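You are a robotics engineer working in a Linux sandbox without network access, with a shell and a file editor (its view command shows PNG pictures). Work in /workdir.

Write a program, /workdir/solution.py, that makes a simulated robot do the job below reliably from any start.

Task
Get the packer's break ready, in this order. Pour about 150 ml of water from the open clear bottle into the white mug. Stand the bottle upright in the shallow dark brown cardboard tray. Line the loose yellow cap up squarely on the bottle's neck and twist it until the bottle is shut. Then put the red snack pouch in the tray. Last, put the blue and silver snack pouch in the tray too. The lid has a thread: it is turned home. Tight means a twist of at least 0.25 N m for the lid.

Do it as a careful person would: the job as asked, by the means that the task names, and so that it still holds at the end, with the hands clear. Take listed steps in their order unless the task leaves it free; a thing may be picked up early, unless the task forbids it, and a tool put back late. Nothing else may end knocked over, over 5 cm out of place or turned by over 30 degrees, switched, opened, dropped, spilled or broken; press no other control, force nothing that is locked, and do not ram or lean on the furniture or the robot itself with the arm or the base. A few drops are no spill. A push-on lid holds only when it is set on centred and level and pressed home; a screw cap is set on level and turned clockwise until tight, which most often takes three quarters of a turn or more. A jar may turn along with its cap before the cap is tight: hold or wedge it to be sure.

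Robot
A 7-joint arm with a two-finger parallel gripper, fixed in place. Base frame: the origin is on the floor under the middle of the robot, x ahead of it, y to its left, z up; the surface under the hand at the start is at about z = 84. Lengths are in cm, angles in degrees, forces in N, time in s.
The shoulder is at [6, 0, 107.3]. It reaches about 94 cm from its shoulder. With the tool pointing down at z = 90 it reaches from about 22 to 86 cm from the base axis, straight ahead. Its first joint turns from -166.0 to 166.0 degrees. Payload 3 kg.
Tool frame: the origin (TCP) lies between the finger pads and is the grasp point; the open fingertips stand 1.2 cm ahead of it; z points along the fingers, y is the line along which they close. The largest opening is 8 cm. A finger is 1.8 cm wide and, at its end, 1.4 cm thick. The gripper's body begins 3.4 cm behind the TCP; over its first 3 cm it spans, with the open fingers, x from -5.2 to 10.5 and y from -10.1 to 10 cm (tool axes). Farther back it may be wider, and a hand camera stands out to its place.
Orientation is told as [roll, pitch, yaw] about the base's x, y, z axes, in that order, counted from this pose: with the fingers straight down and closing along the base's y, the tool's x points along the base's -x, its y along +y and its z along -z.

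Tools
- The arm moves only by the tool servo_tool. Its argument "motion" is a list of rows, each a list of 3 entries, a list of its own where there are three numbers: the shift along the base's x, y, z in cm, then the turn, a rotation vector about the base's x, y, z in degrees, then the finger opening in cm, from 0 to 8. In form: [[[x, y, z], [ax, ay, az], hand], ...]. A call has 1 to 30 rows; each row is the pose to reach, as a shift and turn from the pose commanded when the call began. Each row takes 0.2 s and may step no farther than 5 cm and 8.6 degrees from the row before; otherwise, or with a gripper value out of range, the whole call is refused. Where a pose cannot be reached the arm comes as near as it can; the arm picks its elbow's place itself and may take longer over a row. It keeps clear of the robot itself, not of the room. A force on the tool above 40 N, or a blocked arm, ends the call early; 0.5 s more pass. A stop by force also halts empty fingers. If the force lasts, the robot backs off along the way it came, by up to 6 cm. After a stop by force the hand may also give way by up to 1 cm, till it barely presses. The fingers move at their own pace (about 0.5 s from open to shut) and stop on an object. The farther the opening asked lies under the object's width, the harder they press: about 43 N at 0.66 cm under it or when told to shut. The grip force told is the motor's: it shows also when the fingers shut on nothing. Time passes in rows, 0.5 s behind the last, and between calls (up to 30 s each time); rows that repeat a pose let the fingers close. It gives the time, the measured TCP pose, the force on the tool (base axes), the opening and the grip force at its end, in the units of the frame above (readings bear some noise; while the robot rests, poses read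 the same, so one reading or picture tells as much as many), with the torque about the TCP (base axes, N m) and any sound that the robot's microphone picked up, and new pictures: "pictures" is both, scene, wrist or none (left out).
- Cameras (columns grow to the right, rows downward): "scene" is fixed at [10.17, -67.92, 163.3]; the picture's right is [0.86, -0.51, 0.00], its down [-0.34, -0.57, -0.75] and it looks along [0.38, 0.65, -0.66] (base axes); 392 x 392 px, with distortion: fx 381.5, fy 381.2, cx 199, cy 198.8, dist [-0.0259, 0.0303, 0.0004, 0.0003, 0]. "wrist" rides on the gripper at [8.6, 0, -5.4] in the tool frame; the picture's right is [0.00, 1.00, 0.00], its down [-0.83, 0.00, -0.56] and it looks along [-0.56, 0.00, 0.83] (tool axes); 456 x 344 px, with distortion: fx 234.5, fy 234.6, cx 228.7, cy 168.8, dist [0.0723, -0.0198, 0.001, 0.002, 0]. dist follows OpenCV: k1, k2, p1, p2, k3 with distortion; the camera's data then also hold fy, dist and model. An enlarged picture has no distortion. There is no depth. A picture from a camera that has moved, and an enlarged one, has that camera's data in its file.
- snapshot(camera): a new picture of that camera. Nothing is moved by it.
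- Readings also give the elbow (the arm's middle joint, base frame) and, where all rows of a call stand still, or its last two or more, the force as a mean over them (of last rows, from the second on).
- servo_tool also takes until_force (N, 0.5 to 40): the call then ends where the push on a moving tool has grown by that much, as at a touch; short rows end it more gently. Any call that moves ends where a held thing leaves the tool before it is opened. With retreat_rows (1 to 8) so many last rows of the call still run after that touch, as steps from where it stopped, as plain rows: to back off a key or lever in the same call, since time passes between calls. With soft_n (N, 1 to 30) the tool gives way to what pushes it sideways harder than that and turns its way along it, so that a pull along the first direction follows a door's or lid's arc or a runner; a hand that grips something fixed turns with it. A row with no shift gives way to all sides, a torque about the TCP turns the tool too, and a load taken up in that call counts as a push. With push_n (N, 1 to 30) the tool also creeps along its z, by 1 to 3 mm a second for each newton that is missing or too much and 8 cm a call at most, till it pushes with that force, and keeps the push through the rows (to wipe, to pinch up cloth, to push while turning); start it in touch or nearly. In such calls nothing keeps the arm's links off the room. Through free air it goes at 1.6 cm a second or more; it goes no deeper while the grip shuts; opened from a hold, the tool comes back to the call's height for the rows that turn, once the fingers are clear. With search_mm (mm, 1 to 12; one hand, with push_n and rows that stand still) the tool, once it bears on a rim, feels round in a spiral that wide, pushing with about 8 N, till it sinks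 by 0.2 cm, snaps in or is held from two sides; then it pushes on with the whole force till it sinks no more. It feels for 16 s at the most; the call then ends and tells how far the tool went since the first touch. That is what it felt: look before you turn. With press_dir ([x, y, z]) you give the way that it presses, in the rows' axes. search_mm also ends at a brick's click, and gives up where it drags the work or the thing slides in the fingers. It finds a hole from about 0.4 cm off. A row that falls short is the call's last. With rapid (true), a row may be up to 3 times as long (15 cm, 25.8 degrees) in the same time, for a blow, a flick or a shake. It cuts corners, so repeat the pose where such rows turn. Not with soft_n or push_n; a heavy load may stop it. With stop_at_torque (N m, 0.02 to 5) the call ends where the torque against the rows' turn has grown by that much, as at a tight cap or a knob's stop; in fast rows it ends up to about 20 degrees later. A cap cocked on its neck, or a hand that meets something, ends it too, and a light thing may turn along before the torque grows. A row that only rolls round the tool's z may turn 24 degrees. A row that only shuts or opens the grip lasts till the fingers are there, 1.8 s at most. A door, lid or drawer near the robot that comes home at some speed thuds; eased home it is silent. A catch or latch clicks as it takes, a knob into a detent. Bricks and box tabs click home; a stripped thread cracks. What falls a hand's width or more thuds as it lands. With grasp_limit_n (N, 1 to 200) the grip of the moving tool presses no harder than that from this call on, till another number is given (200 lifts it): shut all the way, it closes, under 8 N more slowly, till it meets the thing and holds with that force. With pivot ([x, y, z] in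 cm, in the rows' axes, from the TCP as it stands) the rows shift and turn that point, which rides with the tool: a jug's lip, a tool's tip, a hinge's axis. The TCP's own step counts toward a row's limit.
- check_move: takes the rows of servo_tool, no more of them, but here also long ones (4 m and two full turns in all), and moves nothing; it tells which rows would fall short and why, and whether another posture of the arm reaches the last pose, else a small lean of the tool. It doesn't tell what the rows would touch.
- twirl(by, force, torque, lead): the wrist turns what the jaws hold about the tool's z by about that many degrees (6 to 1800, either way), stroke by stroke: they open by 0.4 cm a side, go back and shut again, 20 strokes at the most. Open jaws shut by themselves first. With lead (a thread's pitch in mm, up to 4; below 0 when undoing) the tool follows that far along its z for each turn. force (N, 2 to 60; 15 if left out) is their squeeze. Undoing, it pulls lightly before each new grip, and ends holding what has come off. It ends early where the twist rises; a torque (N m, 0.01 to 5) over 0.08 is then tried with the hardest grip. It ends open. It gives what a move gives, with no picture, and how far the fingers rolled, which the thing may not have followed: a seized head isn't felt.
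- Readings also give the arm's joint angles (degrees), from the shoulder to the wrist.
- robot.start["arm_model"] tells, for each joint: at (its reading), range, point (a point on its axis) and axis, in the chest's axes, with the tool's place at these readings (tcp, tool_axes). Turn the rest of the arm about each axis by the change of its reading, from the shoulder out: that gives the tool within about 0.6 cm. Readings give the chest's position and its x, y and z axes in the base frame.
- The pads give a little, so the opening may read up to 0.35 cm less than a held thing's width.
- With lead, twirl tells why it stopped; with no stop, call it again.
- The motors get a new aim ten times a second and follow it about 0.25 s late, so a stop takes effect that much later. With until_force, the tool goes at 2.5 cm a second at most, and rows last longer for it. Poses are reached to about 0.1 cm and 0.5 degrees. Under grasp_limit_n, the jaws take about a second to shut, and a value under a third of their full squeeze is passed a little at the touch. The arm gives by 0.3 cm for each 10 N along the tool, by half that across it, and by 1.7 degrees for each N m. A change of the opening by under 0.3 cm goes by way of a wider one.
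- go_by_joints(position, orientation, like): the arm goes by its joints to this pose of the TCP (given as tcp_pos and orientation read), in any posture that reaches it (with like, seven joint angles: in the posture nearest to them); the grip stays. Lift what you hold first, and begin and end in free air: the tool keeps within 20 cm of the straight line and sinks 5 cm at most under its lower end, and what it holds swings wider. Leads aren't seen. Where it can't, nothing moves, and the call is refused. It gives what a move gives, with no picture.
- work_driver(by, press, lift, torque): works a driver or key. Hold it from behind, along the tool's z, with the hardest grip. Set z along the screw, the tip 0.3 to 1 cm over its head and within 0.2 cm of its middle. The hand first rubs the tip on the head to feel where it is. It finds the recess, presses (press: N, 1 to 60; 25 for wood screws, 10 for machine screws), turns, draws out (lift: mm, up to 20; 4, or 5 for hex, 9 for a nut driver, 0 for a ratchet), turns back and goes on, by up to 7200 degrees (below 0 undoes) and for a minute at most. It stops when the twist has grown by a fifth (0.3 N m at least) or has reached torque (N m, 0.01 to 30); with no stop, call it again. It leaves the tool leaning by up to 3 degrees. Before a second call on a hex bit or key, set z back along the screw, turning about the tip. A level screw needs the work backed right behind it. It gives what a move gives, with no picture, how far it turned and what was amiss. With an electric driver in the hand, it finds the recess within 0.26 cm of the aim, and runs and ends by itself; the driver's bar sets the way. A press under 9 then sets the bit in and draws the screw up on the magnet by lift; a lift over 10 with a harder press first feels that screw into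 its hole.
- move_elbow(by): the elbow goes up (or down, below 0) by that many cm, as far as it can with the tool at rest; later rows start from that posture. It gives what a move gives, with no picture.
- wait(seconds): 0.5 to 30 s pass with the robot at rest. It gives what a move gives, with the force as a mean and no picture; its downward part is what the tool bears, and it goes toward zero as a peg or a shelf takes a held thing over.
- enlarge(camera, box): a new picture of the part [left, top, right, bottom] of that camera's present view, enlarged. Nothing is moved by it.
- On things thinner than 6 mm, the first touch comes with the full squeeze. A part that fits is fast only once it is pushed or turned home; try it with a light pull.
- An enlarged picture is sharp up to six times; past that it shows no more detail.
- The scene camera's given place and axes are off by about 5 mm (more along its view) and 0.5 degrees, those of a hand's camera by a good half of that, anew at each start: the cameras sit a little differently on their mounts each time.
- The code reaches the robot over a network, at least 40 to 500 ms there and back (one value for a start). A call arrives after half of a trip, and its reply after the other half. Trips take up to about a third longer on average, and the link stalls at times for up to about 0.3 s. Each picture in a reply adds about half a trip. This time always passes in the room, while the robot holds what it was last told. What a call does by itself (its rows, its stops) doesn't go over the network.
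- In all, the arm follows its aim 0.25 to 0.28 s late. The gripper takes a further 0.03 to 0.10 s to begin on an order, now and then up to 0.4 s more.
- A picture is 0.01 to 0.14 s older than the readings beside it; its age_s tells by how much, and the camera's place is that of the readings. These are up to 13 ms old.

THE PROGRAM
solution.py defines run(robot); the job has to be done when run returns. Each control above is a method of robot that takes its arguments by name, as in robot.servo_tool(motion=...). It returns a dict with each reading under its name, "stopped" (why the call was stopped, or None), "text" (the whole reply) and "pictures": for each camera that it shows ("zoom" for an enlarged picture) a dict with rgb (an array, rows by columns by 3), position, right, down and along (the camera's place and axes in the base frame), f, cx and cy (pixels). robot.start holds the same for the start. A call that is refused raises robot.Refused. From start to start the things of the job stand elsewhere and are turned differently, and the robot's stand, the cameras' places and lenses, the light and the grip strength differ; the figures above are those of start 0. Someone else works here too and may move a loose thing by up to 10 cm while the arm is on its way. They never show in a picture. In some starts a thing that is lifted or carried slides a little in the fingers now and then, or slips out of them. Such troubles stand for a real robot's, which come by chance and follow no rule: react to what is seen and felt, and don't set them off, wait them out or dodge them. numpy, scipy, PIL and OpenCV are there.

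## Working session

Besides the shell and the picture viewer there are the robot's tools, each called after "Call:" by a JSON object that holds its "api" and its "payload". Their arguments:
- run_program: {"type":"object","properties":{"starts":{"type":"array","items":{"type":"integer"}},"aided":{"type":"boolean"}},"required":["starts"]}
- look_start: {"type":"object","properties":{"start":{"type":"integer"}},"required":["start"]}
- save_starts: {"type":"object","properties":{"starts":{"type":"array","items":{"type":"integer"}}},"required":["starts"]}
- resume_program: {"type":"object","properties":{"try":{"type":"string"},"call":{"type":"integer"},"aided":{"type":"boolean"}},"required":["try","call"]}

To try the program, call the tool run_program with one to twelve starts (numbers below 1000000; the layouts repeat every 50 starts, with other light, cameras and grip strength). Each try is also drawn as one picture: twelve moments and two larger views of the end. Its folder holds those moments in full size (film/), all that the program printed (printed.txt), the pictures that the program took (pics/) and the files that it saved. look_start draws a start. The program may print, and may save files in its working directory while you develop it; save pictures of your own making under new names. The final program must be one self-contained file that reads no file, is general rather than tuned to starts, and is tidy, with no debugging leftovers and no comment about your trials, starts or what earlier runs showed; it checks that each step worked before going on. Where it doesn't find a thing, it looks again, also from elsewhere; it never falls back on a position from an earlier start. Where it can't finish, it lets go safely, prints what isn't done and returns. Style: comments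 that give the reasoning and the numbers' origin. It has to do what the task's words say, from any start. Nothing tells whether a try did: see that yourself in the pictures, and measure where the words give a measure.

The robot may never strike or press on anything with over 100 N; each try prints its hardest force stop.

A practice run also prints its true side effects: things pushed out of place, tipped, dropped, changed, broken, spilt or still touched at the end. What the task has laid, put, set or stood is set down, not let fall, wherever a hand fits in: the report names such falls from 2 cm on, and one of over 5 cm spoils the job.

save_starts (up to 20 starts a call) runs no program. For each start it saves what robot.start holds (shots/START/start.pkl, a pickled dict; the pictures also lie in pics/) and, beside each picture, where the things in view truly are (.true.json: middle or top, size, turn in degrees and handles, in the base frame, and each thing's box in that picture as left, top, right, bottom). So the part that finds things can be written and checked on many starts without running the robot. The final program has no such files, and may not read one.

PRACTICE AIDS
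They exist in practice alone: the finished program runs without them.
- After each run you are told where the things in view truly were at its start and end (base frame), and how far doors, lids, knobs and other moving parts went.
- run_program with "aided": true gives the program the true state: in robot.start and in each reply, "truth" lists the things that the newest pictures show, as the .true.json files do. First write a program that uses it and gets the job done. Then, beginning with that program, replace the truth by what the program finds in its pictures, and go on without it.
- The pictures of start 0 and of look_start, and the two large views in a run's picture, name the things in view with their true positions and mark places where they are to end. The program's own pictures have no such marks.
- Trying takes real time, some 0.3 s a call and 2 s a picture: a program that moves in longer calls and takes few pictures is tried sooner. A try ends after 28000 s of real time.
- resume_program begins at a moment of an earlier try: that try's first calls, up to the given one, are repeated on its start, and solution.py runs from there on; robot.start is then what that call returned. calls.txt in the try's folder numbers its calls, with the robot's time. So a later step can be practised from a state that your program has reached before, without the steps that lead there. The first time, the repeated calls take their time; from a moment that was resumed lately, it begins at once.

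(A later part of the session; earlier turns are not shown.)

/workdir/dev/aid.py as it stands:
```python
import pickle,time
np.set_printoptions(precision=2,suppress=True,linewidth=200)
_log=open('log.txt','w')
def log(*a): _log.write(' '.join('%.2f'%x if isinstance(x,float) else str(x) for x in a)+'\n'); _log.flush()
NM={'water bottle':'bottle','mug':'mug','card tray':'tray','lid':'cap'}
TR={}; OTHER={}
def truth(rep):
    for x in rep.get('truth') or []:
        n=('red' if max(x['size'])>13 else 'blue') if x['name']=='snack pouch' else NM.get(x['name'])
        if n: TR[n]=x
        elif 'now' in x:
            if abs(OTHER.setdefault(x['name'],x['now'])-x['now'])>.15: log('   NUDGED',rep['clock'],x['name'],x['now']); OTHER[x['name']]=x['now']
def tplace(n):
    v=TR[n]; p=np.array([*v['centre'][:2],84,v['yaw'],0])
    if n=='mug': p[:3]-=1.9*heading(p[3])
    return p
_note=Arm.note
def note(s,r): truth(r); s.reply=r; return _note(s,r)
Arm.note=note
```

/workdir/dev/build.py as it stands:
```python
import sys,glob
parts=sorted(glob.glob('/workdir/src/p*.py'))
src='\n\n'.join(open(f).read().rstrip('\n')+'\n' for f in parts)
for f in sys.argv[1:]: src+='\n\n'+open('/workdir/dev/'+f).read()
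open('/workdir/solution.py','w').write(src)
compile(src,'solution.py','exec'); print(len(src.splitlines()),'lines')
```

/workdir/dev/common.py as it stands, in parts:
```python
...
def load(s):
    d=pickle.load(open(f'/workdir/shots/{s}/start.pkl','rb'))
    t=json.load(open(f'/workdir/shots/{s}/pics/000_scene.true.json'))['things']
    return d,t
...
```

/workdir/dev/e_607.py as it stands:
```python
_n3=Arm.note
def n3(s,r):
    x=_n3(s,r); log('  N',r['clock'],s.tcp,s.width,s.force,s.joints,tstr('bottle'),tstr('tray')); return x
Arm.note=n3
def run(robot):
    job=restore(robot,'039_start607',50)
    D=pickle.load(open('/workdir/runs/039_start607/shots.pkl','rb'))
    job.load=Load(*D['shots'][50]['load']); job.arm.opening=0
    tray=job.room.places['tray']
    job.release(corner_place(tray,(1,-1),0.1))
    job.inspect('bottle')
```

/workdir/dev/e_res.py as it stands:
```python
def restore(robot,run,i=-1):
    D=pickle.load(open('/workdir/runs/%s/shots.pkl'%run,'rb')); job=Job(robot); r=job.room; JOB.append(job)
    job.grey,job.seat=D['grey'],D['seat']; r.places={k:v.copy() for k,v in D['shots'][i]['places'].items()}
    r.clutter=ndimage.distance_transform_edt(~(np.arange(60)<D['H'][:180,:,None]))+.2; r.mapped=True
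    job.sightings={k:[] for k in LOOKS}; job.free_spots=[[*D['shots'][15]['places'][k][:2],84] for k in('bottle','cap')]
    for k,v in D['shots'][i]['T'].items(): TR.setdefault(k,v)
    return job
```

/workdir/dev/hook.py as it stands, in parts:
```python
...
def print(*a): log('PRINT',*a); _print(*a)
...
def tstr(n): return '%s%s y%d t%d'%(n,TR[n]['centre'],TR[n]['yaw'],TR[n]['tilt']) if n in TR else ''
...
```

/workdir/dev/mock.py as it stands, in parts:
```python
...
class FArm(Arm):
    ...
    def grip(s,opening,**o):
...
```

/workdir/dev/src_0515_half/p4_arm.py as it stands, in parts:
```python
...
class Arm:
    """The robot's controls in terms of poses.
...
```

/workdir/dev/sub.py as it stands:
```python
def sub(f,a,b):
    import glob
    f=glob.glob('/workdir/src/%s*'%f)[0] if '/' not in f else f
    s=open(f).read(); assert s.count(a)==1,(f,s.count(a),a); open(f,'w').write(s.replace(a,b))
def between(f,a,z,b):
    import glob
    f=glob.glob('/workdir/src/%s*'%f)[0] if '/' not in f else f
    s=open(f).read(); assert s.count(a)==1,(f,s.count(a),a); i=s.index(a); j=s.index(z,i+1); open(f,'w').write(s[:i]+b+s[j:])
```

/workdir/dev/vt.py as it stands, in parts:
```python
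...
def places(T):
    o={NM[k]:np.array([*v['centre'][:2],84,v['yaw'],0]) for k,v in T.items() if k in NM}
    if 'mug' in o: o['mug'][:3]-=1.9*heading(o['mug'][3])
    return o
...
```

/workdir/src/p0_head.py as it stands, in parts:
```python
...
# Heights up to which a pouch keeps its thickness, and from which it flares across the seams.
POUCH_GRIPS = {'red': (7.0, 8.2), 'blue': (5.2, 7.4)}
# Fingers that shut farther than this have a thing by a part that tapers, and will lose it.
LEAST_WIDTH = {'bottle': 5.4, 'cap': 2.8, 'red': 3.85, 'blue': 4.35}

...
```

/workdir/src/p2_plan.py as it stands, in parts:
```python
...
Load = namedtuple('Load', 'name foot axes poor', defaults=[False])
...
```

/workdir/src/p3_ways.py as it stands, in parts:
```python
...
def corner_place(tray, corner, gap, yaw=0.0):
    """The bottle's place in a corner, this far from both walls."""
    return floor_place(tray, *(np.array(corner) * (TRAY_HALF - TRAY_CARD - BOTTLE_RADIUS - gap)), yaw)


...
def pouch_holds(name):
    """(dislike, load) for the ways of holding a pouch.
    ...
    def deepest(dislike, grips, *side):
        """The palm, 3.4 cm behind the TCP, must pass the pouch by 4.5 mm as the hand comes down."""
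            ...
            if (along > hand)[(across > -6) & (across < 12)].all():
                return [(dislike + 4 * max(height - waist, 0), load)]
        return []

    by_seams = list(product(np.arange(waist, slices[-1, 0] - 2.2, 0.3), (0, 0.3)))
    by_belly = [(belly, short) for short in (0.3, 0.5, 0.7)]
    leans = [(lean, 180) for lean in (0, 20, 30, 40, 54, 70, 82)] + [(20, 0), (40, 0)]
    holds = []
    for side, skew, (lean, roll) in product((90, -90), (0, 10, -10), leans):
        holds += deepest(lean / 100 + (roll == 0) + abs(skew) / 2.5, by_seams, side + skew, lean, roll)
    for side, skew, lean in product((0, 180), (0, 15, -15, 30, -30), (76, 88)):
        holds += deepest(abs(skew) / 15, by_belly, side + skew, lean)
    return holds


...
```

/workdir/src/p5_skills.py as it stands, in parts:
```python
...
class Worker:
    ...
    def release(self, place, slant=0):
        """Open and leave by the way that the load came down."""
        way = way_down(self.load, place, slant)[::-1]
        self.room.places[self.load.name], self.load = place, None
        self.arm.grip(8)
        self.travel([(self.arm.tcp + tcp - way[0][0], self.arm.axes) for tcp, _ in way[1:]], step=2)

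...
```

Call:
{"api": "resume_program", "payload": {"try": "039_start607", "call": 100, "aided": true}}

```text
start 607: the program crashed; ended at 253 s after 0 calls; force stops 0; side effects: water is still touched; picture: runs/040_start607/film.png
truly, at the start (base frame, cm): water bottle middle [44.7, 27.3, 94.6], turned 0.0 degrees; mug middle [26.3, 29.3, 88.7], turned 108.0 degrees; card tray inside top [81.0, 47.1, 84.4], turned -41.0 degrees; snack pouch middle [64.3, 58.9, 91.1], turned -89.0 degrees; card tray middle [81.0, 47.1, 86.7], turned -41.0 degrees; snack pouch middle [74.0, 7.0, 89.5], turned -162.0 degrees; lid middle [22.6, 43.8, 84.6], turned -45.0 degrees
truly, at the end (base frame, cm): water bottle middle [84.5, 40.6, 95.0], turned 60.0 degrees; mug middle [26.3, 29.3, 88.7], turned 108.0 degrees; snack pouch middle [64.3, 58.9, 91.1], turned -89.0 degrees; card tray middle [81.3, 46.8, 86.7], turned -41.0 degrees; snack pouch middle [74.0, 7.0, 89.5], turned -162.0 degrees; small carton back flap middle [84.6, 23.1, 99.5], turned to 102.0 degrees (shut 0.0, open 110.0); ctrl key middle [96.9, 47.1, 85.7], slid to -0.0 (shut 0.0, open 0.3); small carton left flap middle [73.4, 24.9, 99.0], turned to 108.0 degrees (shut 0.0, open 110.0); alt key middle [98.9, 45.1, 85.7], slid to -0.0 (shut 0.0, open 0.3); shift key middle [98.7, 47.9, 85.7], slid to -0.0 (shut 0.0, open 0.3); z key middle [100.9, 45.7, 85.7], slid to -0.0 (shut 0.0, open 0.3); caps key middle [99.7, 49.6, 85.7], slid to -0.0 (shut 0.0, open 0.3); x key middle [102.3, 44.4, 85.7], slid to -0.0 (shut 0.0, open 0.3); a key middle [101.6, 47.7, 85.7], slid to -0.0 (shut 0.0, open 0.3); c key middle [103.6, 43.0, 85.7], slid to -0.0 (shut 0.0, open 0.3); s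 key middle [102.9, 46.4, 85.7], slid to -0.0 (shut 0.0, open 0.3)
truly, parts that move: small carton front flap turns from 0 (shut) to 110 (open) degrees: 104 at the start, 104 to 104 on the way, 104 at the end; small carton left flap turns from 0 (shut) to 110 (open) degrees: 108 at the start, 108 to 108 on the way, 108 at the end; small carton right flap turns from 0 (shut) to 110 (open) degrees: 98 at the start, 98 to 98 on the way, 98 at the end; small carton back flap turns from 0 (shut) to 110 (open) degrees: 102 at the start, 102 to 102 on the way, 102 at the end; ctrl key slides from 0 (shut) to 3 (open) mm: -0 at the start, -0 to -0 on the way, -0 at the end; alt key slides from 0 (shut) to 3 (open) mm: -0 at the start, -0 to -0 on the way, -0 at the end; shift key slides from 0 (shut) to 3 (open) mm: -0 at the start, -0 to -0 on the way, -0 at the end; caps key slides from 0 (shut) to 3 (open) mm: -0 at the start, -0 to -0 on the way, -0 at the end
Traceback (most recent call last):
  File "solution.py", line 1999, in run
    job=restore(robot,'039_start607',50)
  File "solution.py", line 1989, in restore
    job.sightings={k:[] for k in LOOKS}; job.free_spots=[[*D['shots'][15]['places'][k][:2],84] for k in('bottle','cap')]
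                                                           ~~~~~~~~~~~~~~~~~~~~~~~~^^^
KeyError: 'bottle'
```

```bash
cd /workdir; python3 - <<'E'
import sys; sys.path.insert(0,'dev')
from sub import *
sub('dev/e_res.py',"D['shots'][15]['places'][k]","next(s for s in D['shots'] if k in s['places'])['places'][k]")
E
python3 dev/build.py aid.py hook.py e_res.py e_607.py
```

```text
2004 lines
```

Call:
{"api": "resume_program", "payload": {"try": "039_start607", "call": 100, "aided": true}}

```text
start 607: the program ran to its end; ended at 265 s after 8 calls; force stops 0; side effects: none; picture: runs/041_start607/film.png
truly, at the start (base frame, cm): water bottle middle [44.7, 27.3, 94.6], turned 0.0 degrees; mug middle [26.3, 29.3, 88.7], turned 108.0 degrees; card tray inside top [81.0, 47.1, 84.4], turned -41.0 degrees; snack pouch middle [64.3, 58.9, 91.1], turned -89.0 degrees; card tray middle [81.0, 47.1, 86.7], turned -41.0 degrees; snack pouch middle [74.0, 7.0, 89.5], turned -162.0 degrees; lid middle [22.6, 43.8, 84.6], turned -45.0 degrees
truly, at the end (base frame, cm): water bottle middle [84.6, 41.5, 95.0], turned 57.0 degrees; mug middle [26.3, 29.3, 88.7], turned 108.0 degrees; card tray inside top [81.3, 46.8, 84.4], turned -41.0 degrees; snack pouch middle [64.3, 58.9, 91.1], turned -89.0 degrees; card tray middle [81.3, 46.8, 86.7], turned -41.0 degrees; snack pouch middle [74.0, 7.0, 89.5], turned -162.0 degrees; small carton left flap middle [73.4, 24.9, 99.0], turned to 108.0 degrees (shut 0.0, open 110.0); small carton back flap middle [84.6, 23.1, 99.5], turned to 102.0 degrees (shut 0.0, open 110.0); small carton front flap middle [75.1, 13.6, 99.5], turned to 104.0 degrees (shut 0.0, open 110.0); small carton middle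 [79.9, 18.4, 90.2], turned -45.0 degrees; ctrl key middle [96.9, 47.1, 85.7], slid to -0.0 (shut 0.0, open 0.3); small carton right flap middle [86.1, 12.2, 99.1], turned to 98.0 degrees (shut 0.0, open 110.0); shift key middle [98.7, 47.9, 85.7], slid to -0.0 (shut 0.0, open 0.3); alt key middle [98.9, 45.1, 85.7], slid to -0.0 (shut 0.0, open 0.3); caps key middle [99.7, 49.6, 85.7], slid to -0.0 (shut 0.0, open 0.3); z key middle [100.9, 45.7, 85.7], slid to -0.0 (shut 0.0, open 0.3)
truly, parts that move: small carton back flap turns from 0 (shut) to 110 (open) degrees: 102 at the start, 102 to 102 on the way, 102 at the end; ctrl key slides from 0 (shut) to 3 (open) mm: -0 at the start, -0 to -0 on the way, -0 at the end; small carton left flap turns from 0 (shut) to 110 (open) degrees: 108 at the start, 108 to 108 on the way, 108 at the end; alt key slides from 0 (shut) to 3 (open) mm: -0 at the start, -0 to -0 on the way, -0 at the end; shift key slides from 0 (shut) to 3 (open) mm: -0 at the start, -0 to -0 on the way, -0 at the end; z key slides from 0 (shut) to 3 (open) mm: -0 at the start, -0 to -0 on the way, -0 at the end; caps key slides from 0 (shut) to 3 (open) mm: -0 at the start, -0 to -0 on the way, -0 at the end; x key slides from 0 (shut) to 3 (open) mm: -0 at the start, -0 to -0 on the way, -0 at the end
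```

```bash
cd /workdir; cat runs/041_start607/log.txt | sed -e 's/  */ /g' | cut -c1-260
```

```text
 N 253.20 [83.62 40.79 96.8 ] 5.86 [ 0. -0.1 -0.9] [ 21.7 62.4 23.7 63.4 -130.3 65.9 -55.4] bottle[84.5, 40.6, 95.0] y60 t0 tray[81.3, 46.8, 86.7] y-41 t0
 N 254.80 [83.62 40.8 96.82] 7.98 [0.09 0.33 0.13] [ 21.7 62.4 23.7 63.3 -130.3 65.9 -55.4] bottle[84.6, 41.4, 95.0] y56 t0 tray[81.3, 46.8, 86.7] y-41 t0
 N 257.40 [ 83.66 40.77 114.29] 7.97 [ 0.4 0.2 -1.1] [ 18.9 49.1 27.5 64.2 -121.9 61.4 -68.8] bottle[84.6, 41.5, 95.0] y57 t0 tray[81.3, 46.8, 86.7] y-41 t0
 N 260.50 [ 78.05 39.74 122.29] 7.97 [-1.6 -0.3 0.8] [ 28.9 29.9 4.2 70.8 -40.9 41.5 -126.5] bottle[84.6, 41.5, 95.0] y57 t0 tray[81.3, 46.8, 86.7] y-41 t0
~ N 261.60 [ 79.73 40.72 118.23] 7.97 [ 0.5 0.2 -0.2] [ 29.4 34.9 3.2 68.3 -42.5 39.1 -124.1] bottle[84.6, 41.5, 95.0] y57 t0 tray[81.3, 46.8, 86.7] y-41 t0
~ N 262.60 [ 79.87 40.64 118.24] 7.97 [0.2 0. 0.3] [ 29.3 35.2 3.3 67.9 -42.4 39.2 -124.3] bottle[84.6, 41.5, 95.0] y57 t0 tray[81.3, 46.8, 86.7] y-41 t0
 263 go([64]) -> Plan(0.2 None q[ 30 35 2 68 -42 39 -125]) 
 N 264.50 [ 71.7 45.31 115.88] 7.97 [-0.78 0.06 0.3 ] [ 36.5 26.7 1.7 82.7 -50.2 38.7 -110.7] bottle[84.6, 41.5, 95.0] y57 t0 tray[81.3, 46.8, 86.7] y-41 t0
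<bot 1.39 #1> 264 inspect(bottle) -> False [84.77 41.45 84.4 0. 0. ] ERR 0.17 -0.05 0 
```

```bash
cd /workdir; cat > dev/e_607.py <<'E'
_n3=Arm.note
def n3(s,r):
    x=_n3(s,r); log('  N',r['clock'],s.tcp,s.width,s.squeeze,s.force,s.reply['torque'],tstr('bottle'),tstr('tray')); return x
Arm.note=n3
def run(robot):
    job=restore(robot,'039_start607',50)
    D=pickle.load(open('/workdir/runs/039_start607/shots.pkl','rb'))
    job.load=Load(*D['shots'][50]['load']); job.arm.opening=0
    tray=job.room.places['tray']
    for w in (5.7,6.1,6.5,7.0,7.5): job.arm.grip(w)
    job.release(corner_place(tray,(1,-1),0.1))
E
python3 dev/build.py aid.py hook.py e_res.py e_607.py
```

```text
2004 lines
```

Call:
{"api": "resume_program", "payload": {"try": "039_start607", "call": 100, "aided": true}}

```text
start 607: the program ran to its end; ended at 263 s after 7 calls; force stops 0; side effects: none; picture: runs/042_start607/film.png
truly, at the start (base frame, cm): water bottle middle [44.7, 27.3, 94.6], turned 0.0 degrees; mug middle [26.3, 29.3, 88.7], turned 108.0 degrees; card tray inside top [81.0, 47.1, 84.4], turned -41.0 degrees; snack pouch middle [64.3, 58.9, 91.1], turned -89.0 degrees; card tray middle [81.0, 47.1, 86.7], turned -41.0 degrees; snack pouch middle [74.0, 7.0, 89.5], turned -162.0 degrees; lid middle [22.6, 43.8, 84.6], turned -45.0 degrees
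truly, at the end (base frame, cm): water bottle middle [84.4, 40.9, 95.0], turned 58.0 degrees; mug middle [26.3, 29.3, 88.7], turned 108.0 degrees; snack pouch middle [64.3, 58.9, 91.1], turned -89.0 degrees; card tray middle [81.3, 46.8, 86.7], turned -41.0 degrees; snack pouch middle [74.0, 7.0, 89.5], turned -162.0 degrees; small carton back flap middle [84.6, 23.1, 99.5], turned to 102.0 degrees (shut 0.0, open 110.0); small carton left flap middle [73.4, 24.9, 99.0], turned to 108.0 degrees (shut 0.0, open 110.0); ctrl key middle [96.9, 47.1, 85.7], slid to -0.0 (shut 0.0, open 0.3); small carton front flap middle [75.1, 13.6, 99.5], turned to 104.0 degrees (shut 0.0, open 110.0); small carton right flap middle [86.1, 12.2, 99.1], turned to 98.0 degrees (shut 0.0, open 110.0); alt key middle [98.9, 45.1, 85.7], slid to -0.0 (shut 0.0, open 0.3); shift key middle [98.7, 47.9, 85.7], slid to -0.0 (shut 0.0, open 0.3); z key middle [100.9, 45.7, 85.7], slid to -0.0 (shut 0.0, open 0.3); caps key middle [99.7, 49.6, 85.7], slid to -0.0 (shut 0.0, open 0.3); x key middle [102.3, 44.4, 85.7], slid to -0.0 (shut 0.0, open 0.3); a key middle [101.6, 47.7, 85.7], slid to -0.0 (shut 0.0, open 0.3)
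truly, parts that move: small carton back flap turns from 0 (shut) to 110 (open) degrees: 102 at the start, 102 to 102 on the way, 102 at the end; ctrl key slides from 0 (shut) to 3 (open) mm: -0 at the start, -0 to -0 on the way, -0 at the end; small carton left flap turns from 0 (shut) to 110 (open) degrees: 108 at the start, 108 to 108 on the way, 108 at the end; alt key slides from 0 (shut) to 3 (open) mm: -0 at the start, -0 to -0 on the way, -0 at the end; shift key slides from 0 (shut) to 3 (open) mm: -0 at the start, -0 to -0 on the way, -0 at the end; z key slides from 0 (shut) to 3 (open) mm: -0 at the start, -0 to -0 on the way, -0 at the end; caps key slides from 0 (shut) to 3 (open) mm: -0 at the start, -0 to -0 on the way, -0 at the end; x key slides from 0 (shut) to 3 (open) mm: -0 at the start, -0 to -0 on the way, -0 at the end
```

```bash
cd /workdir; cat runs/042_start607/log.txt | sed -e 's/  */ /g' | cut -c1-260
```

```text
 N 253.20 [83.62 40.79 96.8 ] 5.86 31.40 [ 0. -0.1 -0.9] [-0.02, -0.05, 0.0] bottle[84.5, 40.6, 95.0] y60 t0 tray[81.3, 46.8, 86.7] y-41 t0
 N 255.10 [83.62 40.79 96.8 ] 5.97 16.00 [0. 0.2 0.01] [-0.01, 0.0, -0.02] bottle[84.5, 40.6, 95.0] y60 t0 tray[81.3, 46.8, 86.7] y-41 t0
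 N 256.30 [83.62 40.79 96.81] 6.13 1.40 [ 0.08 0.16 -0.17] [0.02, -0.01, -0.01] bottle[84.5, 40.6, 95.0] y60 t0 tray[81.3, 46.8, 86.7] y-41 t0
 N 257.60 [83.61 40.78 96.83] 6.46 0.00 [ 0.14 0.13 -0.29] [0.01, 0.03, 0.01] bottle[84.4, 40.7, 95.0] y59 t0 tray[81.3, 46.8, 86.7] y-41 t0
 N 258.60 [83.61 40.78 96.84] 6.98 0.00 [0.17 0.22 0.1 ] [-0.01, 0.0, -0.02] bottle[84.4, 40.9, 95.0] y58 t0 tray[81.3, 46.8, 86.7] y-41 t0
 N 259.60 [83.61 40.78 96.84] 7.49 0.00 [0.12 0.36 0.12] [0.01, 0.0, 0.01] bottle[84.4, 40.9, 95.0] y58 t0 tray[81.3, 46.8, 86.7] y-41 t0
 N 260.70 [83.61 40.78 96.84] 7.97 0.10 [ 0.16 0.3 -0.16] [0.0, 0.0, 0.0] bottle[84.4, 40.9, 95.0] y58 t0 tray[81.3, 46.8, 86.7] y-41 t0
 N 263.30 [ 83.71 40.85 114.32] 7.97 0.10 [-0.7 -0.2 1.3] [0.01, 0.0, -0.01] bottle[84.4, 40.9, 95.0] y58 t0 tray[81.3, 46.8, 86.7] y-41 t0
```

```bash
cd /workdir/dev; python3 t52.py | sed -e 's/  */ /g' | cut -c1-2000
```

```text
red
sk-11 80/54 e-0.0 37_439 w4.85 dy4 t1 >4.85 |sk -4 90/40 e-0.1 36_316 w4.93 dy3 t0 >4.93 |sk -4 -90/54 e-0.2 39_609 w5.83 dy0 t1 >5.76 
sk -4 90/54 e-0.1 39_636 w4.98 dy3 t1 >4.98 |sk -2 90/54 e-0.0 34_204 w5.15 dy0 t1 >5.01 |sk -2 90/40 e-0.0 37_418 w4.93 dy5 t2 >4.93 
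sk -2 90/20 e 0.2 37_429 w5.94 dy0 t1 >5.94 |sk -1 -90/70 e-0.1 38_530 w5.03 dy2 t4 |sk 0 90/40 e 0.3 31_132 w5.07 dy1 t4 >5.07 
sk 0 90/40 e 0.0 33_204 w5.11 dy2 t2 >5.11 |sk 0 90/40 e 0.1 36_303 w4.98 dy5 t2 >4.96 |sk 0 -90/70 e-0.1 39_423 w5.07 dy1 t2 >5.07 
sk 0 90/30 e-0.1 39_620 w5.03 dy3 t3 >5.03 |sk 1 90/30 e-0.0 37_338 w5.19 dy0 t2 >5.19 |sk 1 90/40 e 0.1 37_422 w5.18 dy0 t6 >5.18 
sk 1 90/30 e-0.0 37_428 w5.17 dy1 t2 >5.16 |sk 1 90/40 e 0.1 37_434 w5.06 dy1 t3 >5.06 |sk 1 90/40 e-0.0 39_437 w5.10 dy1 t3 >5.08 
sk 2 90/40 e-0.0 31_217 w5.10 dy0 t3 >5.10 |sk 2 90/30 e-0.1 36_338 w5.10 dy1 t4 >5.11 |sk 3 90/40 e 0.1 31_204 w5.10 dy0 t2 >5.17 
sk 3 90/40 e 0.1 37_433 w5.14 dy0 t3 >5.14 |sk 4 -80/54 e 0.1 36_135 LOST |sk 4 90/54 e 0.1 36_312 w5.32 dy0 t0 >5.29 
sk 4 90/40 e 0.2 38_502 w5.30 dy-1 t3 |sk 5 -80/54 e-0.1 36_320 w5.54 dy0 t1 >5.39 |sk 6 -80/54 e-0.1 36_306 w5.53 dy0 t1 >5.54 
sk 7 -80/54 e-0.2 31_127 w5.41 dy0 t1 >5.18 |sk 10 -80/70 e-0.1 38_511 w5.26 dy-1 t0 |sk 12 -80/54 e-0.0 37_423 LOST 
sk 13 -80/30 e 0.1 36_135 w5.84 dy0 t2 >5.49 
blue
sk-17 -100/20 e-0.0 39_620 w5.38 dy2 t1 >4.82 |sk-15 -100/40 e 0.1 37_423 w3.97 dy32 t7 LOST |sk -7 -90/20 e 0.2 36_320 w5.98 dy0 t0 >5.39 
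sk -6 -90/20 e 0.1 37_423 LOST |sk -6 -90/20 e 0.3 37_439 w6.02 dy1 t0 >6.00 |sk -6 -90/54 e 0.2 39_423 w5.76 dy1 t2 >5.57 
sk -5 -90/40 e 0.1 36_312 w6.04 dy0 t0 >6.03 |sk -5 -90/30 e 0.3 36_316 w5.84 dy5 t4 >5.56 |sk -5 90/40 e 0.2 38_511 w5.76 dy0 t0 
sk -5 90/40 e 0.0 38_511 w5.75 dy1 t2 >5.71 |sk -4 90/40 e 0.1 31_132 w5.77 dy0 t0 >5.55 |sk -4 -90/40 e-0.1 36_338 w5.99 dy0 t1 LOST 
sk -4 -90/54 e 0.0 39_609 LOST |sk -4 -90/54 e 0.0 39_619 w5.83 dy0 t0 >5.81 |sk -3 -90/54 e-0.0 36_135 LOST 
sk -3 -90/40 e-0.1 37_338 w6.02 dy0 t0 >6.02 |sk -3 -90/20 e 0.1 37_428 w5.99 dy0 t1 >6.00 |sk -3 -90/54 e 0.1 39_609 LOST 
sk -3 -90/54 e 0.0 39_609 w5.87 dy0 t0 >5.87 |sk -2 -90/40 e 0.1 31_127 w6.07 dy0 t1 >5.97 |sk -2 90/40 e-0.0 36_135 w5.72 dy0 t0 >5.65 
sk -2 90/40 e 0.0 39_426 w5.73 dy0 t0 >5.74 |sk -2 90/40 e-0.2 39_437 w5.82 dy0 t0 >5.78 |sk -1 -90/54 e 0.1 31_204 w5.95 dy0 t0 >5.67 
sk -1 90/40 e 0.1 31_217 w5.68 dy1 t3 >5.29 |sk -1 -90/40 e-0.1 37_429 w6.02 dy0 t0 >6.00 |sk 0 -90/40 e 0.0 33_204 w6.01 dy-3 t2 >6.01 
sk 0 90/20 e 0.0 36_135 w5.80 dy1 t1 >5.78 |sk 0 -90/40 e 0.2 36_306 w5.97 dy-1 t0 >5.96 |sk 0 -90/54 e-0.1 37_418 w5.85 dy0 t1 >5.89 
sk 0 -90/54 e 0.0 37_434 w5.93 dy0 t0 >5.93 |sk 0 -90/54 e-0.0 39_609 w5.97 dy0 t1 >5.62 |sk 0 -90/40 e-0.2 39_636 w6.03 dy0 t0 >6.00 
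sk 1 -90/30 e-0.1 37_423 w5.98 dy0 t0 >5.98 |sk 1 90/20 e-0.1 38_502 w5.84 dy0 t1 |sk 3 -90/30 e 0.1 37_433 w6.00 dy-1 t0 >5.98 
sk 4 90/40 e 0.2 38_526 w5.88 dy-1 t0 |sk 4 90/40 e 0.0 39_426 w5.91 dy0 t0 >5.89 |sk 5 -80/40 e 0.1 36_115 w5.97 dy0 t0 >5.97 
sk 6 -80/54 e-0.1 36_303 w5.88 dy0 t0 >5.81 |sk 8 -80/40 e-0.0 37_422 w5.94 dy0 t0 >5.94 
0.04b!RIM 0.08b!RIM 0.08b 0.12b!RIM 0.13b 0.13b 0.13b!RIM 0.21b 0.25r 0.25r 0.28b 0.29b 0.29b 0.34r 0.35r 0.37b 0.38b 0.38b 0.38b 0.39r 0.40b 0.43b 0.43b 0.43b 0.43b 0.43b 0.44b 0.45r 0.45r 0.46r 0.49b 0.50b 0.51b 0.59b 0.60r 0.60b 0.60r 0.61r 0.62b 0.63r 0.63r 0.65b 0.70r 0.70b 0.70r 2.80r 2.80r 2.80r 2.84r 2.84r 2.84r 2.85r 2.85r 2.85r 2.85r 3.15r 3.36r 3.36r
```

```bash
cd /workdir/dev; cp -r ../src src_0730; cat > t53.py <<'E'
from sh import *
for n in ('red','blue'):
    print(n)
    o=[]
    for d,l in pouch_holds(n):
        az=round(np.degrees(np.arctan2(-l.axes[1,0],l.axes[1,1]))); le=round(np.degrees(np.arccos(np.clip(-l.axes[2,2],-1,1))))
        h=(-l.foot@l.axes)[2]
        o.append('%d/%d h%.1f d%.1f'%(az,le,h,d))
    print(' | '.join(o))
E
python3 t53.py; python3 - <<'E'
import sys; sys.path.insert(0,'.')
from sub import *
sub('p0',"""POUCH_GRIPS = {'red': (7.0, 8.2), 'blue': (5.2, 7.4)}
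""","""POUCH_GRIPS = {'red': (7.0, 8.2), 'blue': (5.2, 7.4)}
SEAM_YAW = {'red': -2, 'blue': 5}           # of the line through both side seams, which is a little askew
""")
sub('p3',"""product((90, -90), (0, 10, -10), leans):
        holds += deepest(lean / 100 + (roll == 0) + abs(skew) / 2.5, by_seams, side + skew, lean, roll)""","""product((90, -90), (0, 6, -6), leans):
        dislike = lean / 100 + (roll == 0) + (side < 0) + abs(skew) / 2
        holds += deepest(dislike, by_seams, SEAM_YAW[name] + side + skew, lean, roll)""")
E
python3 t53.py
```

```text
red
-90/0 h11.2 d12.0 | -90/20 h11.2 d12.2 | -90/30 h11.2 d12.3 | -90/40 h11.2 d12.4 | -90/54 h10.6 d10.1 | -90/70 h8.2 d0.7 | -90/82 h8.2 d0.8 | 90/20 h11.2 d13.2 | 90/40 h11.2 d13.4 | -80/0 h11.2 d16.0 | -80/20 h11.2 d16.2 | -80/30 h10.9 d15.1 | -80/40 h10.9 d15.2 | -80/54 h9.7 d10.5 | -80/70 h8.2 d4.7 | -80/82 h8.2 d4.8 | 100/20 h11.2 d17.2 | 100/40 h10.9 d16.2 | -100/0 h11.2 d16.0 | -100/20 h11.5 d17.4 | -100/30 h11.5 d17.5 | -100/40 h11.5 d17.6 | -100/54 h11.2 d16.5 | -100/70 h9.1 d8.3 | -100/82 h8.2 d4.8 | 80/20 h11.5 d18.4 | 80/40 h11.5 d18.6 | 90/0 h11.2 d12.0 | 90/20 h9.7 d6.2 | 90/30 h8.5 d1.5 | 90/40 h8.2 d0.4 | 90/54 h8.2 d0.5 | 90/70 h8.2 d0.7 | 90/82 h8.2 d0.8 | -90/20 h9.7 d7.2 | -90/40 h8.2 d1.4 | 100/0 h11.2 d16.0 | 100/20 h10.9 d15.0 | 100/30 h8.5 d5.5 | 100/40 h8.2 d4.4 | 100/54 h8.2 d4.5 | 100/70 h8.2 d4.7 | 100/82 h8.2 d4.8 | -80/20 h10.9 d16.0 | -80/40 h8.5 d6.6 | 80/0 h11.2 d16.0 | 80/20 h9.7 d10.2 | 80/30 h8.5 d5.5 | 80/40 h8.2 d4.4 | 80/54 h8.2 d4.5 | 80/70 h8.2 d4.7 | 80/82 h8.2 d4.8 | -100/20 h9.7 d11.2 | -100/40 h8.2 d5.4 | 180/88 h7.0 d0.0 | 165/76 h7.0 d1.0 | 165/88 h7.0 d1.0 | 150/76 h7.0 d2.0 | 150/88 h7.0 d2.0 | 0/76 h7.0 d0.0 | 0/88 h7.0 d0.0 | 15/76 h7.0 d1.0 | 15/88 h7.0 d1.0 | -15/76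 h7.0 d1.0 | -15/88 h7.0 d1.0 | 30/76 h7.0 d2.0 | 30/88 h7.0 d2.0 | -30/76 h7.0 d2.0 | -30/88 h7.0 d2.0
blue
-90/0 h8.0 d2.4 | -90/20 h8.3 d3.8 | -90/30 h8.3 d3.9 | -90/40 h8.3 d4.0 | -90/54 h7.7 d1.7 | -90/70 h7.4 d0.7 | -90/82 h7.4 d0.8 | 90/20 h8.3 d4.8 | 90/40 h8.3 d5.0 | -80/0 h8.0 d6.4 | -80/20 h8.3 d7.8 | -80/30 h8.6 d9.1 | -80/40 h8.3 d8.0 | -80/54 h8.0 d6.9 | -80/70 h7.4 d4.7 | -80/82 h7.4 d4.8 | 100/20 h8.3 d8.8 | 100/40 h8.3 d9.0 | -100/0 h8.0 d6.4 | -100/20 h8.3 d7.8 | -100/30 h8.3 d7.9 | -100/40 h8.3 d8.0 | -100/54 h8.0 d6.9 | -100/70 h7.4 d4.7 | -100/82 h7.4 d4.8 | 80/20 h8.3 d8.8 | 80/40 h8.3 d9.0 | 90/0 h8.0 d2.4 | 90/20 h7.4 d0.2 | 90/30 h7.4 d0.3 | 90/40 h7.4 d0.4 | 90/54 h7.4 d0.5 | 90/70 h7.4 d0.7 | 90/82 h7.4 d0.8 | -90/20 h7.4 d1.2 | -90/40 h7.4 d1.4 | 100/0 h8.0 d6.4 | 100/20 h7.4 d4.2 | 100/30 h7.4 d4.3 | 100/40 h7.4 d4.4 | 100/54 h7.4 d4.5 | 100/70 h7.4 d4.7 | 100/82 h7.4 d4.8 | -80/20 h7.4 d5.2 | -80/40 h7.4 d5.4 | 80/0 h8.0 d6.4 | 80/20 h7.7 d5.4 | 80/30 h7.4 d4.3 | 80/40 h7.4 d4.4 | 80/54 h7.4 d4.5 | 80/70 h7.4 d4.7 | 80/82 h7.4 d4.8 | -100/20 h7.7 d6.4 | -100/40 h7.4 d5.4 | 180/76 h5.2 d0.0 | 180/88 h5.2 d0.0 | -165/76 h5.2 d1.0 | -165/88 h5.2 d1.0 | 165/76 h5.2 d1.0 | 165/88 h5.2 d1.0 | -150/76 h5.2 d2.0 | -150/88 h5.2 d2.0 | 150/76 h5.2 d2.0 | 150/88 h5.2 d2.0 | 0/88 h5.2 d0.0 | 15/76 h5.2 d1.0 | 15/88 h5.2 d1.0 | 30/76 h5.2 d2.0 | 30/88 h5.2 d2.0
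red
-92/0 h11.2 d12.0 | -92/20 h11.5 d13.4 | -92/30 h11.2 d12.3 | -92/40 h11.2 d12.4 | -92/54 h10.6 d10.1 | -92/70 h8.2 d0.7 | -92/82 h8.2 d0.8 | 88/20 h11.5 d14.4 | 88/40 h11.2 d13.4 | -86/0 h11.2 d15.0 | -86/20 h11.2 d15.2 | -86/30 h11.2 d15.3 | -86/40 h10.9 d14.2 | -86/54 h10.0 d10.7 | -86/70 h8.2 d3.7 | -86/82 h8.2 d3.8 | 94/20 h11.2 d16.2 | 94/40 h10.9 d15.2 | -98/0 h11.2 d15.0 | -98/20 h11.5 d16.4 | -98/30 h11.5 d16.5 | -98/40 h11.5 d16.6 | -98/54 h10.9 d14.3 | -98/70 h9.1 d7.3 | -98/82 h8.2 d3.8 | 82/20 h11.5 d17.4 | 82/40 h11.5 d17.6 | 88/0 h11.2 d13.0 | 88/20 h9.7 d7.2 | 88/30 h8.5 d2.5 | 88/40 h8.2 d1.4 | 88/54 h8.2 d1.5 | 88/70 h8.2 d1.7 | 88/82 h8.2 d1.8 | -92/20 h9.7 d8.2 | -92/40 h8.2 d2.4 | 94/0 h11.2 d16.0 | 94/20 h10.6 d13.8 | 94/30 h8.5 d5.5 | 94/40 h8.2 d4.4 | 94/54 h8.2 d4.5 | 94/70 h8.2 d4.7 | 94/82 h8.2 d4.8 | -86/20 h10.6 d14.8 | -86/40 h8.2 d5.4 | 82/0 h11.2 d16.0 | 82/20 h9.7 d10.2 | 82/30 h8.5 d5.5 | 82/40 h8.2 d4.4 | 82/54 h8.2 d4.5 | 82/70 h8.2 d4.7 | 82/82 h8.2 d4.8 | -98/20 h9.7 d11.2 | -98/40 h8.2 d5.4 | 180/88 h7.0 d0.0 | 165/76 h7.0 d1.0 | 165/88 h7.0 d1.0 | 150/76 h7.0 d2.0 | 150/88 h7.0 d2.0 | 0/76 h7.0 d0.0 | 0/88 h7.0 d0.0 | 15/76 h7.0 d1.0 | 15/88 h7.0 d1.0 | -15/76 h7.0 d1.0 | -15/88 h7.0 d1.0 | 30/76 h7.0 d2.0 | 30/88 h7.0 d2.0 | -30/76 h7.0 d2.0 | -30/88 h7.0 d2.0
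blue
-85/0 h8.0 d2.4 | -85/20 h8.3 d3.8 | -85/30 h8.3 d3.9 | -85/40 h8.3 d4.0 | -85/54 h8.0 d2.9 | -85/70 h7.4 d0.7 | -85/82 h7.4 d0.8 | 95/20 h8.3 d4.8 | 95/40 h8.3 d5.0 | -79/0 h8.0 d5.4 | -79/20 h8.6 d8.0 | -79/30 h8.6 d8.1 | -79/40 h8.6 d8.2 | -79/54 h8.3 d7.1 | -79/70 h7.4 d3.7 | -79/82 h7.4 d3.8 | 101/20 h8.6 d9.0 | 101/40 h8.6 d9.2 | -91/0 h8.0 d5.4 | -91/20 h8.3 d6.8 | -91/30 h8.3 d6.9 | -91/40 h8.3 d7.0 | -91/54 h7.7 d4.7 | -91/70 h7.4 d3.7 | -91/82 h7.4 d3.8 | 89/20 h8.3 d7.8 | 89/40 h8.3 d8.0 | 95/0 h8.0 d3.4 | 95/20 h7.4 d1.2 | 95/30 h7.4 d1.3 | 95/40 h7.4 d1.4 | 95/54 h7.4 d1.5 | 95/70 h7.4 d1.7 | 95/82 h7.4 d1.8 | -85/20 h7.4 d2.2 | -85/40 h7.4 d2.4 | 101/0 h8.0 d6.4 | 101/20 h7.4 d4.2 | 101/30 h7.4 d4.3 | 101/40 h7.4 d4.4 | 101/54 h7.4 d4.5 | 101/70 h7.4 d4.7 | 101/82 h7.4 d4.8 | -79/20 h7.4 d5.2 | -79/40 h7.4 d5.4 | 89/0 h8.0 d6.4 | 89/20 h7.4 d4.2 | 89/30 h7.4 d4.3 | 89/40 h7.4 d4.4 | 89/54 h7.4 d4.5 | 89/70 h7.4 d4.7 | 89/82 h7.4 d4.8 | -91/20 h7.4 d5.2 | -91/40 h7.4 d5.4 | 180/76 h5.2 d0.0 | 180/88 h5.2 d0.0 | -165/76 h5.2 d1.0 | -165/88 h5.2 d1.0 | 165/76 h5.2 d1.0 | 165/88 h5.2 d1.0 | -150/76 h5.2 d2.0 | -150/88 h5.2 d2.0 | 150/76 h5.2 d2.0 | 150/88 h5.2 d2.0 | 0/88 h5.2 d0.0 | 15/76 h5.2 d1.0 | 15/88 h5.2 d1.0 | 30/76 h5.2 d2.0 | 30/88 h5.2 d2.0
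```

```bash
cd /workdir; grep -n "" runs/039_start423/log.txt | sed -e 's/  */ /g' | cut -c1-200 | awk '/stow\(red\)/{f=1} f' | head -70; grep -n "mug" runs/039_start423/log.txt | sed -e 's/  */ /g' | cut -c1-200
```

```text
90: 585 stow(red) -> None cpu53
91:~ POSTURE 589.10 [ 70. -1. -32. 125. -53. 74. -58.] [ 61. -1. -23. 126. -52. 74. -58.] None
92: 590 go([340]) -> Plan(0.1 None q[ 70 -1 -32 125 -53 74 -58]) 
93:<blu 0.69 #81> 592 inspect(blue) -> False [ 55.64 15.79 84. 201.79 0. ] ERR -0.16 -0.21 -7 cpu7
94: 592 make_room(blue) -> False 
95:~ 623 go([345]) -> Plan(16.2 (blue:-90/54,0) q[ 32 5 11 115 -50 88 -54]) 
96:<0.78 #82><0.70 #82> 624 still_there(blue) -> True [ 55.66 15.79 84. 201.97 0. ] ERR -0.14 -0.21 -7 
97:<0.81 #83><0.72 #83> 629 still_there(blue) -> True [ 55.67 15.76 84. 202.25 0. ] ERR -0.13 -0.24 -6 
98: 639 lift() -> None w5.76 sq27 foot[55.58 15.86 96.07] blue[55.6, 16.0, 101.7] y-150 t2 
99:~~ 645 go([180]) -> Plan(11.7 (blue:-90/54,[ 55.99 47.33 84.4 -91.33 0. ],1) q[ 81 6 -26 118 -68 44 -76]) 
100:<0.74 #84> 645 still_there(cap) -> True [ 62.13 47.65 104.71 0. 0. ] ERR 0.13 -0.05 0 
101: 650 set_down(10) -> 88.97 w5.57 sq26 foot[55.89 47.36 88.97] blue[56.0, 47.2, 94.8] y-81 t6 
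102:PRINT Trouble: the pouch did not come down on the floor of the tray
103:~ SOUND 657.00 heard thud
104:~ POSTURE 657.00 [ 51. 13. -18. 105. -40. 96. -50.] [ 55. 12. -21. 106. -41. 92. -52.] the held thing left the tool; the commanded pose is now the measured one
105:PRINT Trouble: the blue is not in the fingers
106: 661 let_go() -> None 
107:~ POSTURE 664.50 [ 72. 7. -28. 116. -116. 12. -54.] [ 64. 7. -19. 117. -116. 14. -56.] None
108:~ 667 go([171]) -> Plan(1.4 None q[ 71 11 -26 116 -126 14 -43]) 
109:<tra 0.72 #86> 669 inspect(tray) -> False [59.35 53.76 84. 88.77 0. ] ERR 0.15 -0.24 0 
110:~ 674 go([180]) -> Plan(1.0 None q[ 42 17 13 89 -56 65 -90]) 
111:<cap 0.70 #88> 676 inspect(bottle) -> False [62.15 47.53 84.4 0. 0. ] ERR 0.15 -0.17 0 
112:~ 680 go([119]) -> Plan(0.1 None q[ 55 30 4 92 -65 49 -81]) 
113:<red 0.51 #90> 682 inspect(red) -> False [ 56.83 59.39 84.4 280.66 0. ] ERR 0.13 -0.31 -4 cpu5
114: 682 stow(red) -> None cpu5
115:~~ 695 go([331]) -> Plan(0.1 None q[ 63 3 -24 121 -50 75 -58]) 
116:<blu 0.67 #92>~~ 707 go([126]) -> Plan(0.2 None q[ 33 18 -38 116 73 65 59]) 
117:<blu 0.75 #94> 709 inspect(blue) -> True [59.94 14.96 86.3 83.12 90. ] ERR -5.56 1.06 178 tilt103 cpu8
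118: 709 inspect(blue) -> True [59.94 14.96 86.3 83.12 90. ] ERR -5.56 1.06 178 tilt103 cpu12
119:~~~ 730 go([306]) -> Plan(23.6 [-11.48 8.01 -0. ] q[-33 8 57 135 -87 44 -57]) 
120:~ 760 go([307]) -> Plan(0.1 None q[ 2 7 40 128 -65 64 -54]) 
121:<blu 0.73 #96> 762 inspect(blue) -> False [ 47.95 22.25 86.3 258.98 -90. ] ERR -5.55 0.95 3 tilt103 cpu7
122: 762 push(blue,[576]) -> None cpu9
123: 762 drag_clear(blue) -> None cpu10
124: 762 make_room(blue) -> False 
125:~ 786 go([105]) -> Plan(24.6 (blue:-90/82,0) q[ 7 5 15 115 3 67 -149]) 
126:<0.68 #97><0.69 #97> 788 still_there(blue) -> True [ 47.93 22.28 86.3 258.7 -90. ] ERR -5.57 0.98 3 tilt103 
127:<0.59 #98><0.64 #98> 792 still_there(blue) -> True [ 47.96 22.32 86.3 258.76 -90. ] ERR -5.54 1.02 3 tilt103 
128: 802 lift() -> None w5.89 sq27 foot[48.01 22.14 98.37] blue[53.5, 21.4, 97.9] y-103 t102 
129:~ 807 go([128]) -> Plan(20.4 (blue:-90/82,[ 56.01 47.23 84.4 -91.23 0. ],1) q[ 68 9 -6 123 -102 64 -47]) 
130:<0.63 #99> 807 still_there(cap) -> True [ 62.18 47.63 104.71 0. 0. ] ERR 0.18 -0.07 0 
131: 815 set_down(10) -> 84.59 w5.85 sq26 foot[56.07 47.2 84.59] blue[56.5, 47.5, 90.2] y-99 t12 
132:~ 823 go([240]) -> Plan(0.0 None q[ 28 17 32 106 -68 63 -71]) 
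133:<blu 0.59 #101> 825 inspect(blue) -> False [ 55.93 47.57 84.4 254.55 0. ] ERR 0.33 -0.43 -12 cpu8
134:~~ 839 go([170]) -> Plan(3.3 None q[ 86 20 -42 110 -49 18 -101]) 
135:<tra 0.68 #103> 842 inspect(tray) -> False [59.2 53.99 84. 89.14 0. ] ERR 0.00 -0.01 0 
136: 842 put_in_tray(blue) -> None cpu13
137: 842 stow(blue) -> None cpu45
138:PRINT The break is ready.
1:~~~~~~~~~~~~~~~<bot 0.62 #14><mug 0.70 #16><tra 0.95 #18><cap 0.85 #20><red 0.53 #22><blu 0.71 #24> 51 survey([6]) -> None seat [ 0.25 -0.22 0.23 0.15]
3: mug [ 47.8 9.81 84. 305.48 0. ] ERR 0.09 -0.24 0
16:<mug 0.52 #46> 115 inspect(mug) -> False [ 47.8 9.81 84. 305.48 0. ] ERR 0.09 -0.24 0 
17:<mug 0.81 #46> 115 scene_place(mug) -> [ 48.77 9.77 84. 308.84 0. ] 
19:<mug 0.79 #46> 122 scene_place(mug) -> [ 48.79 9.75 84. 308.56 0. ] 
```

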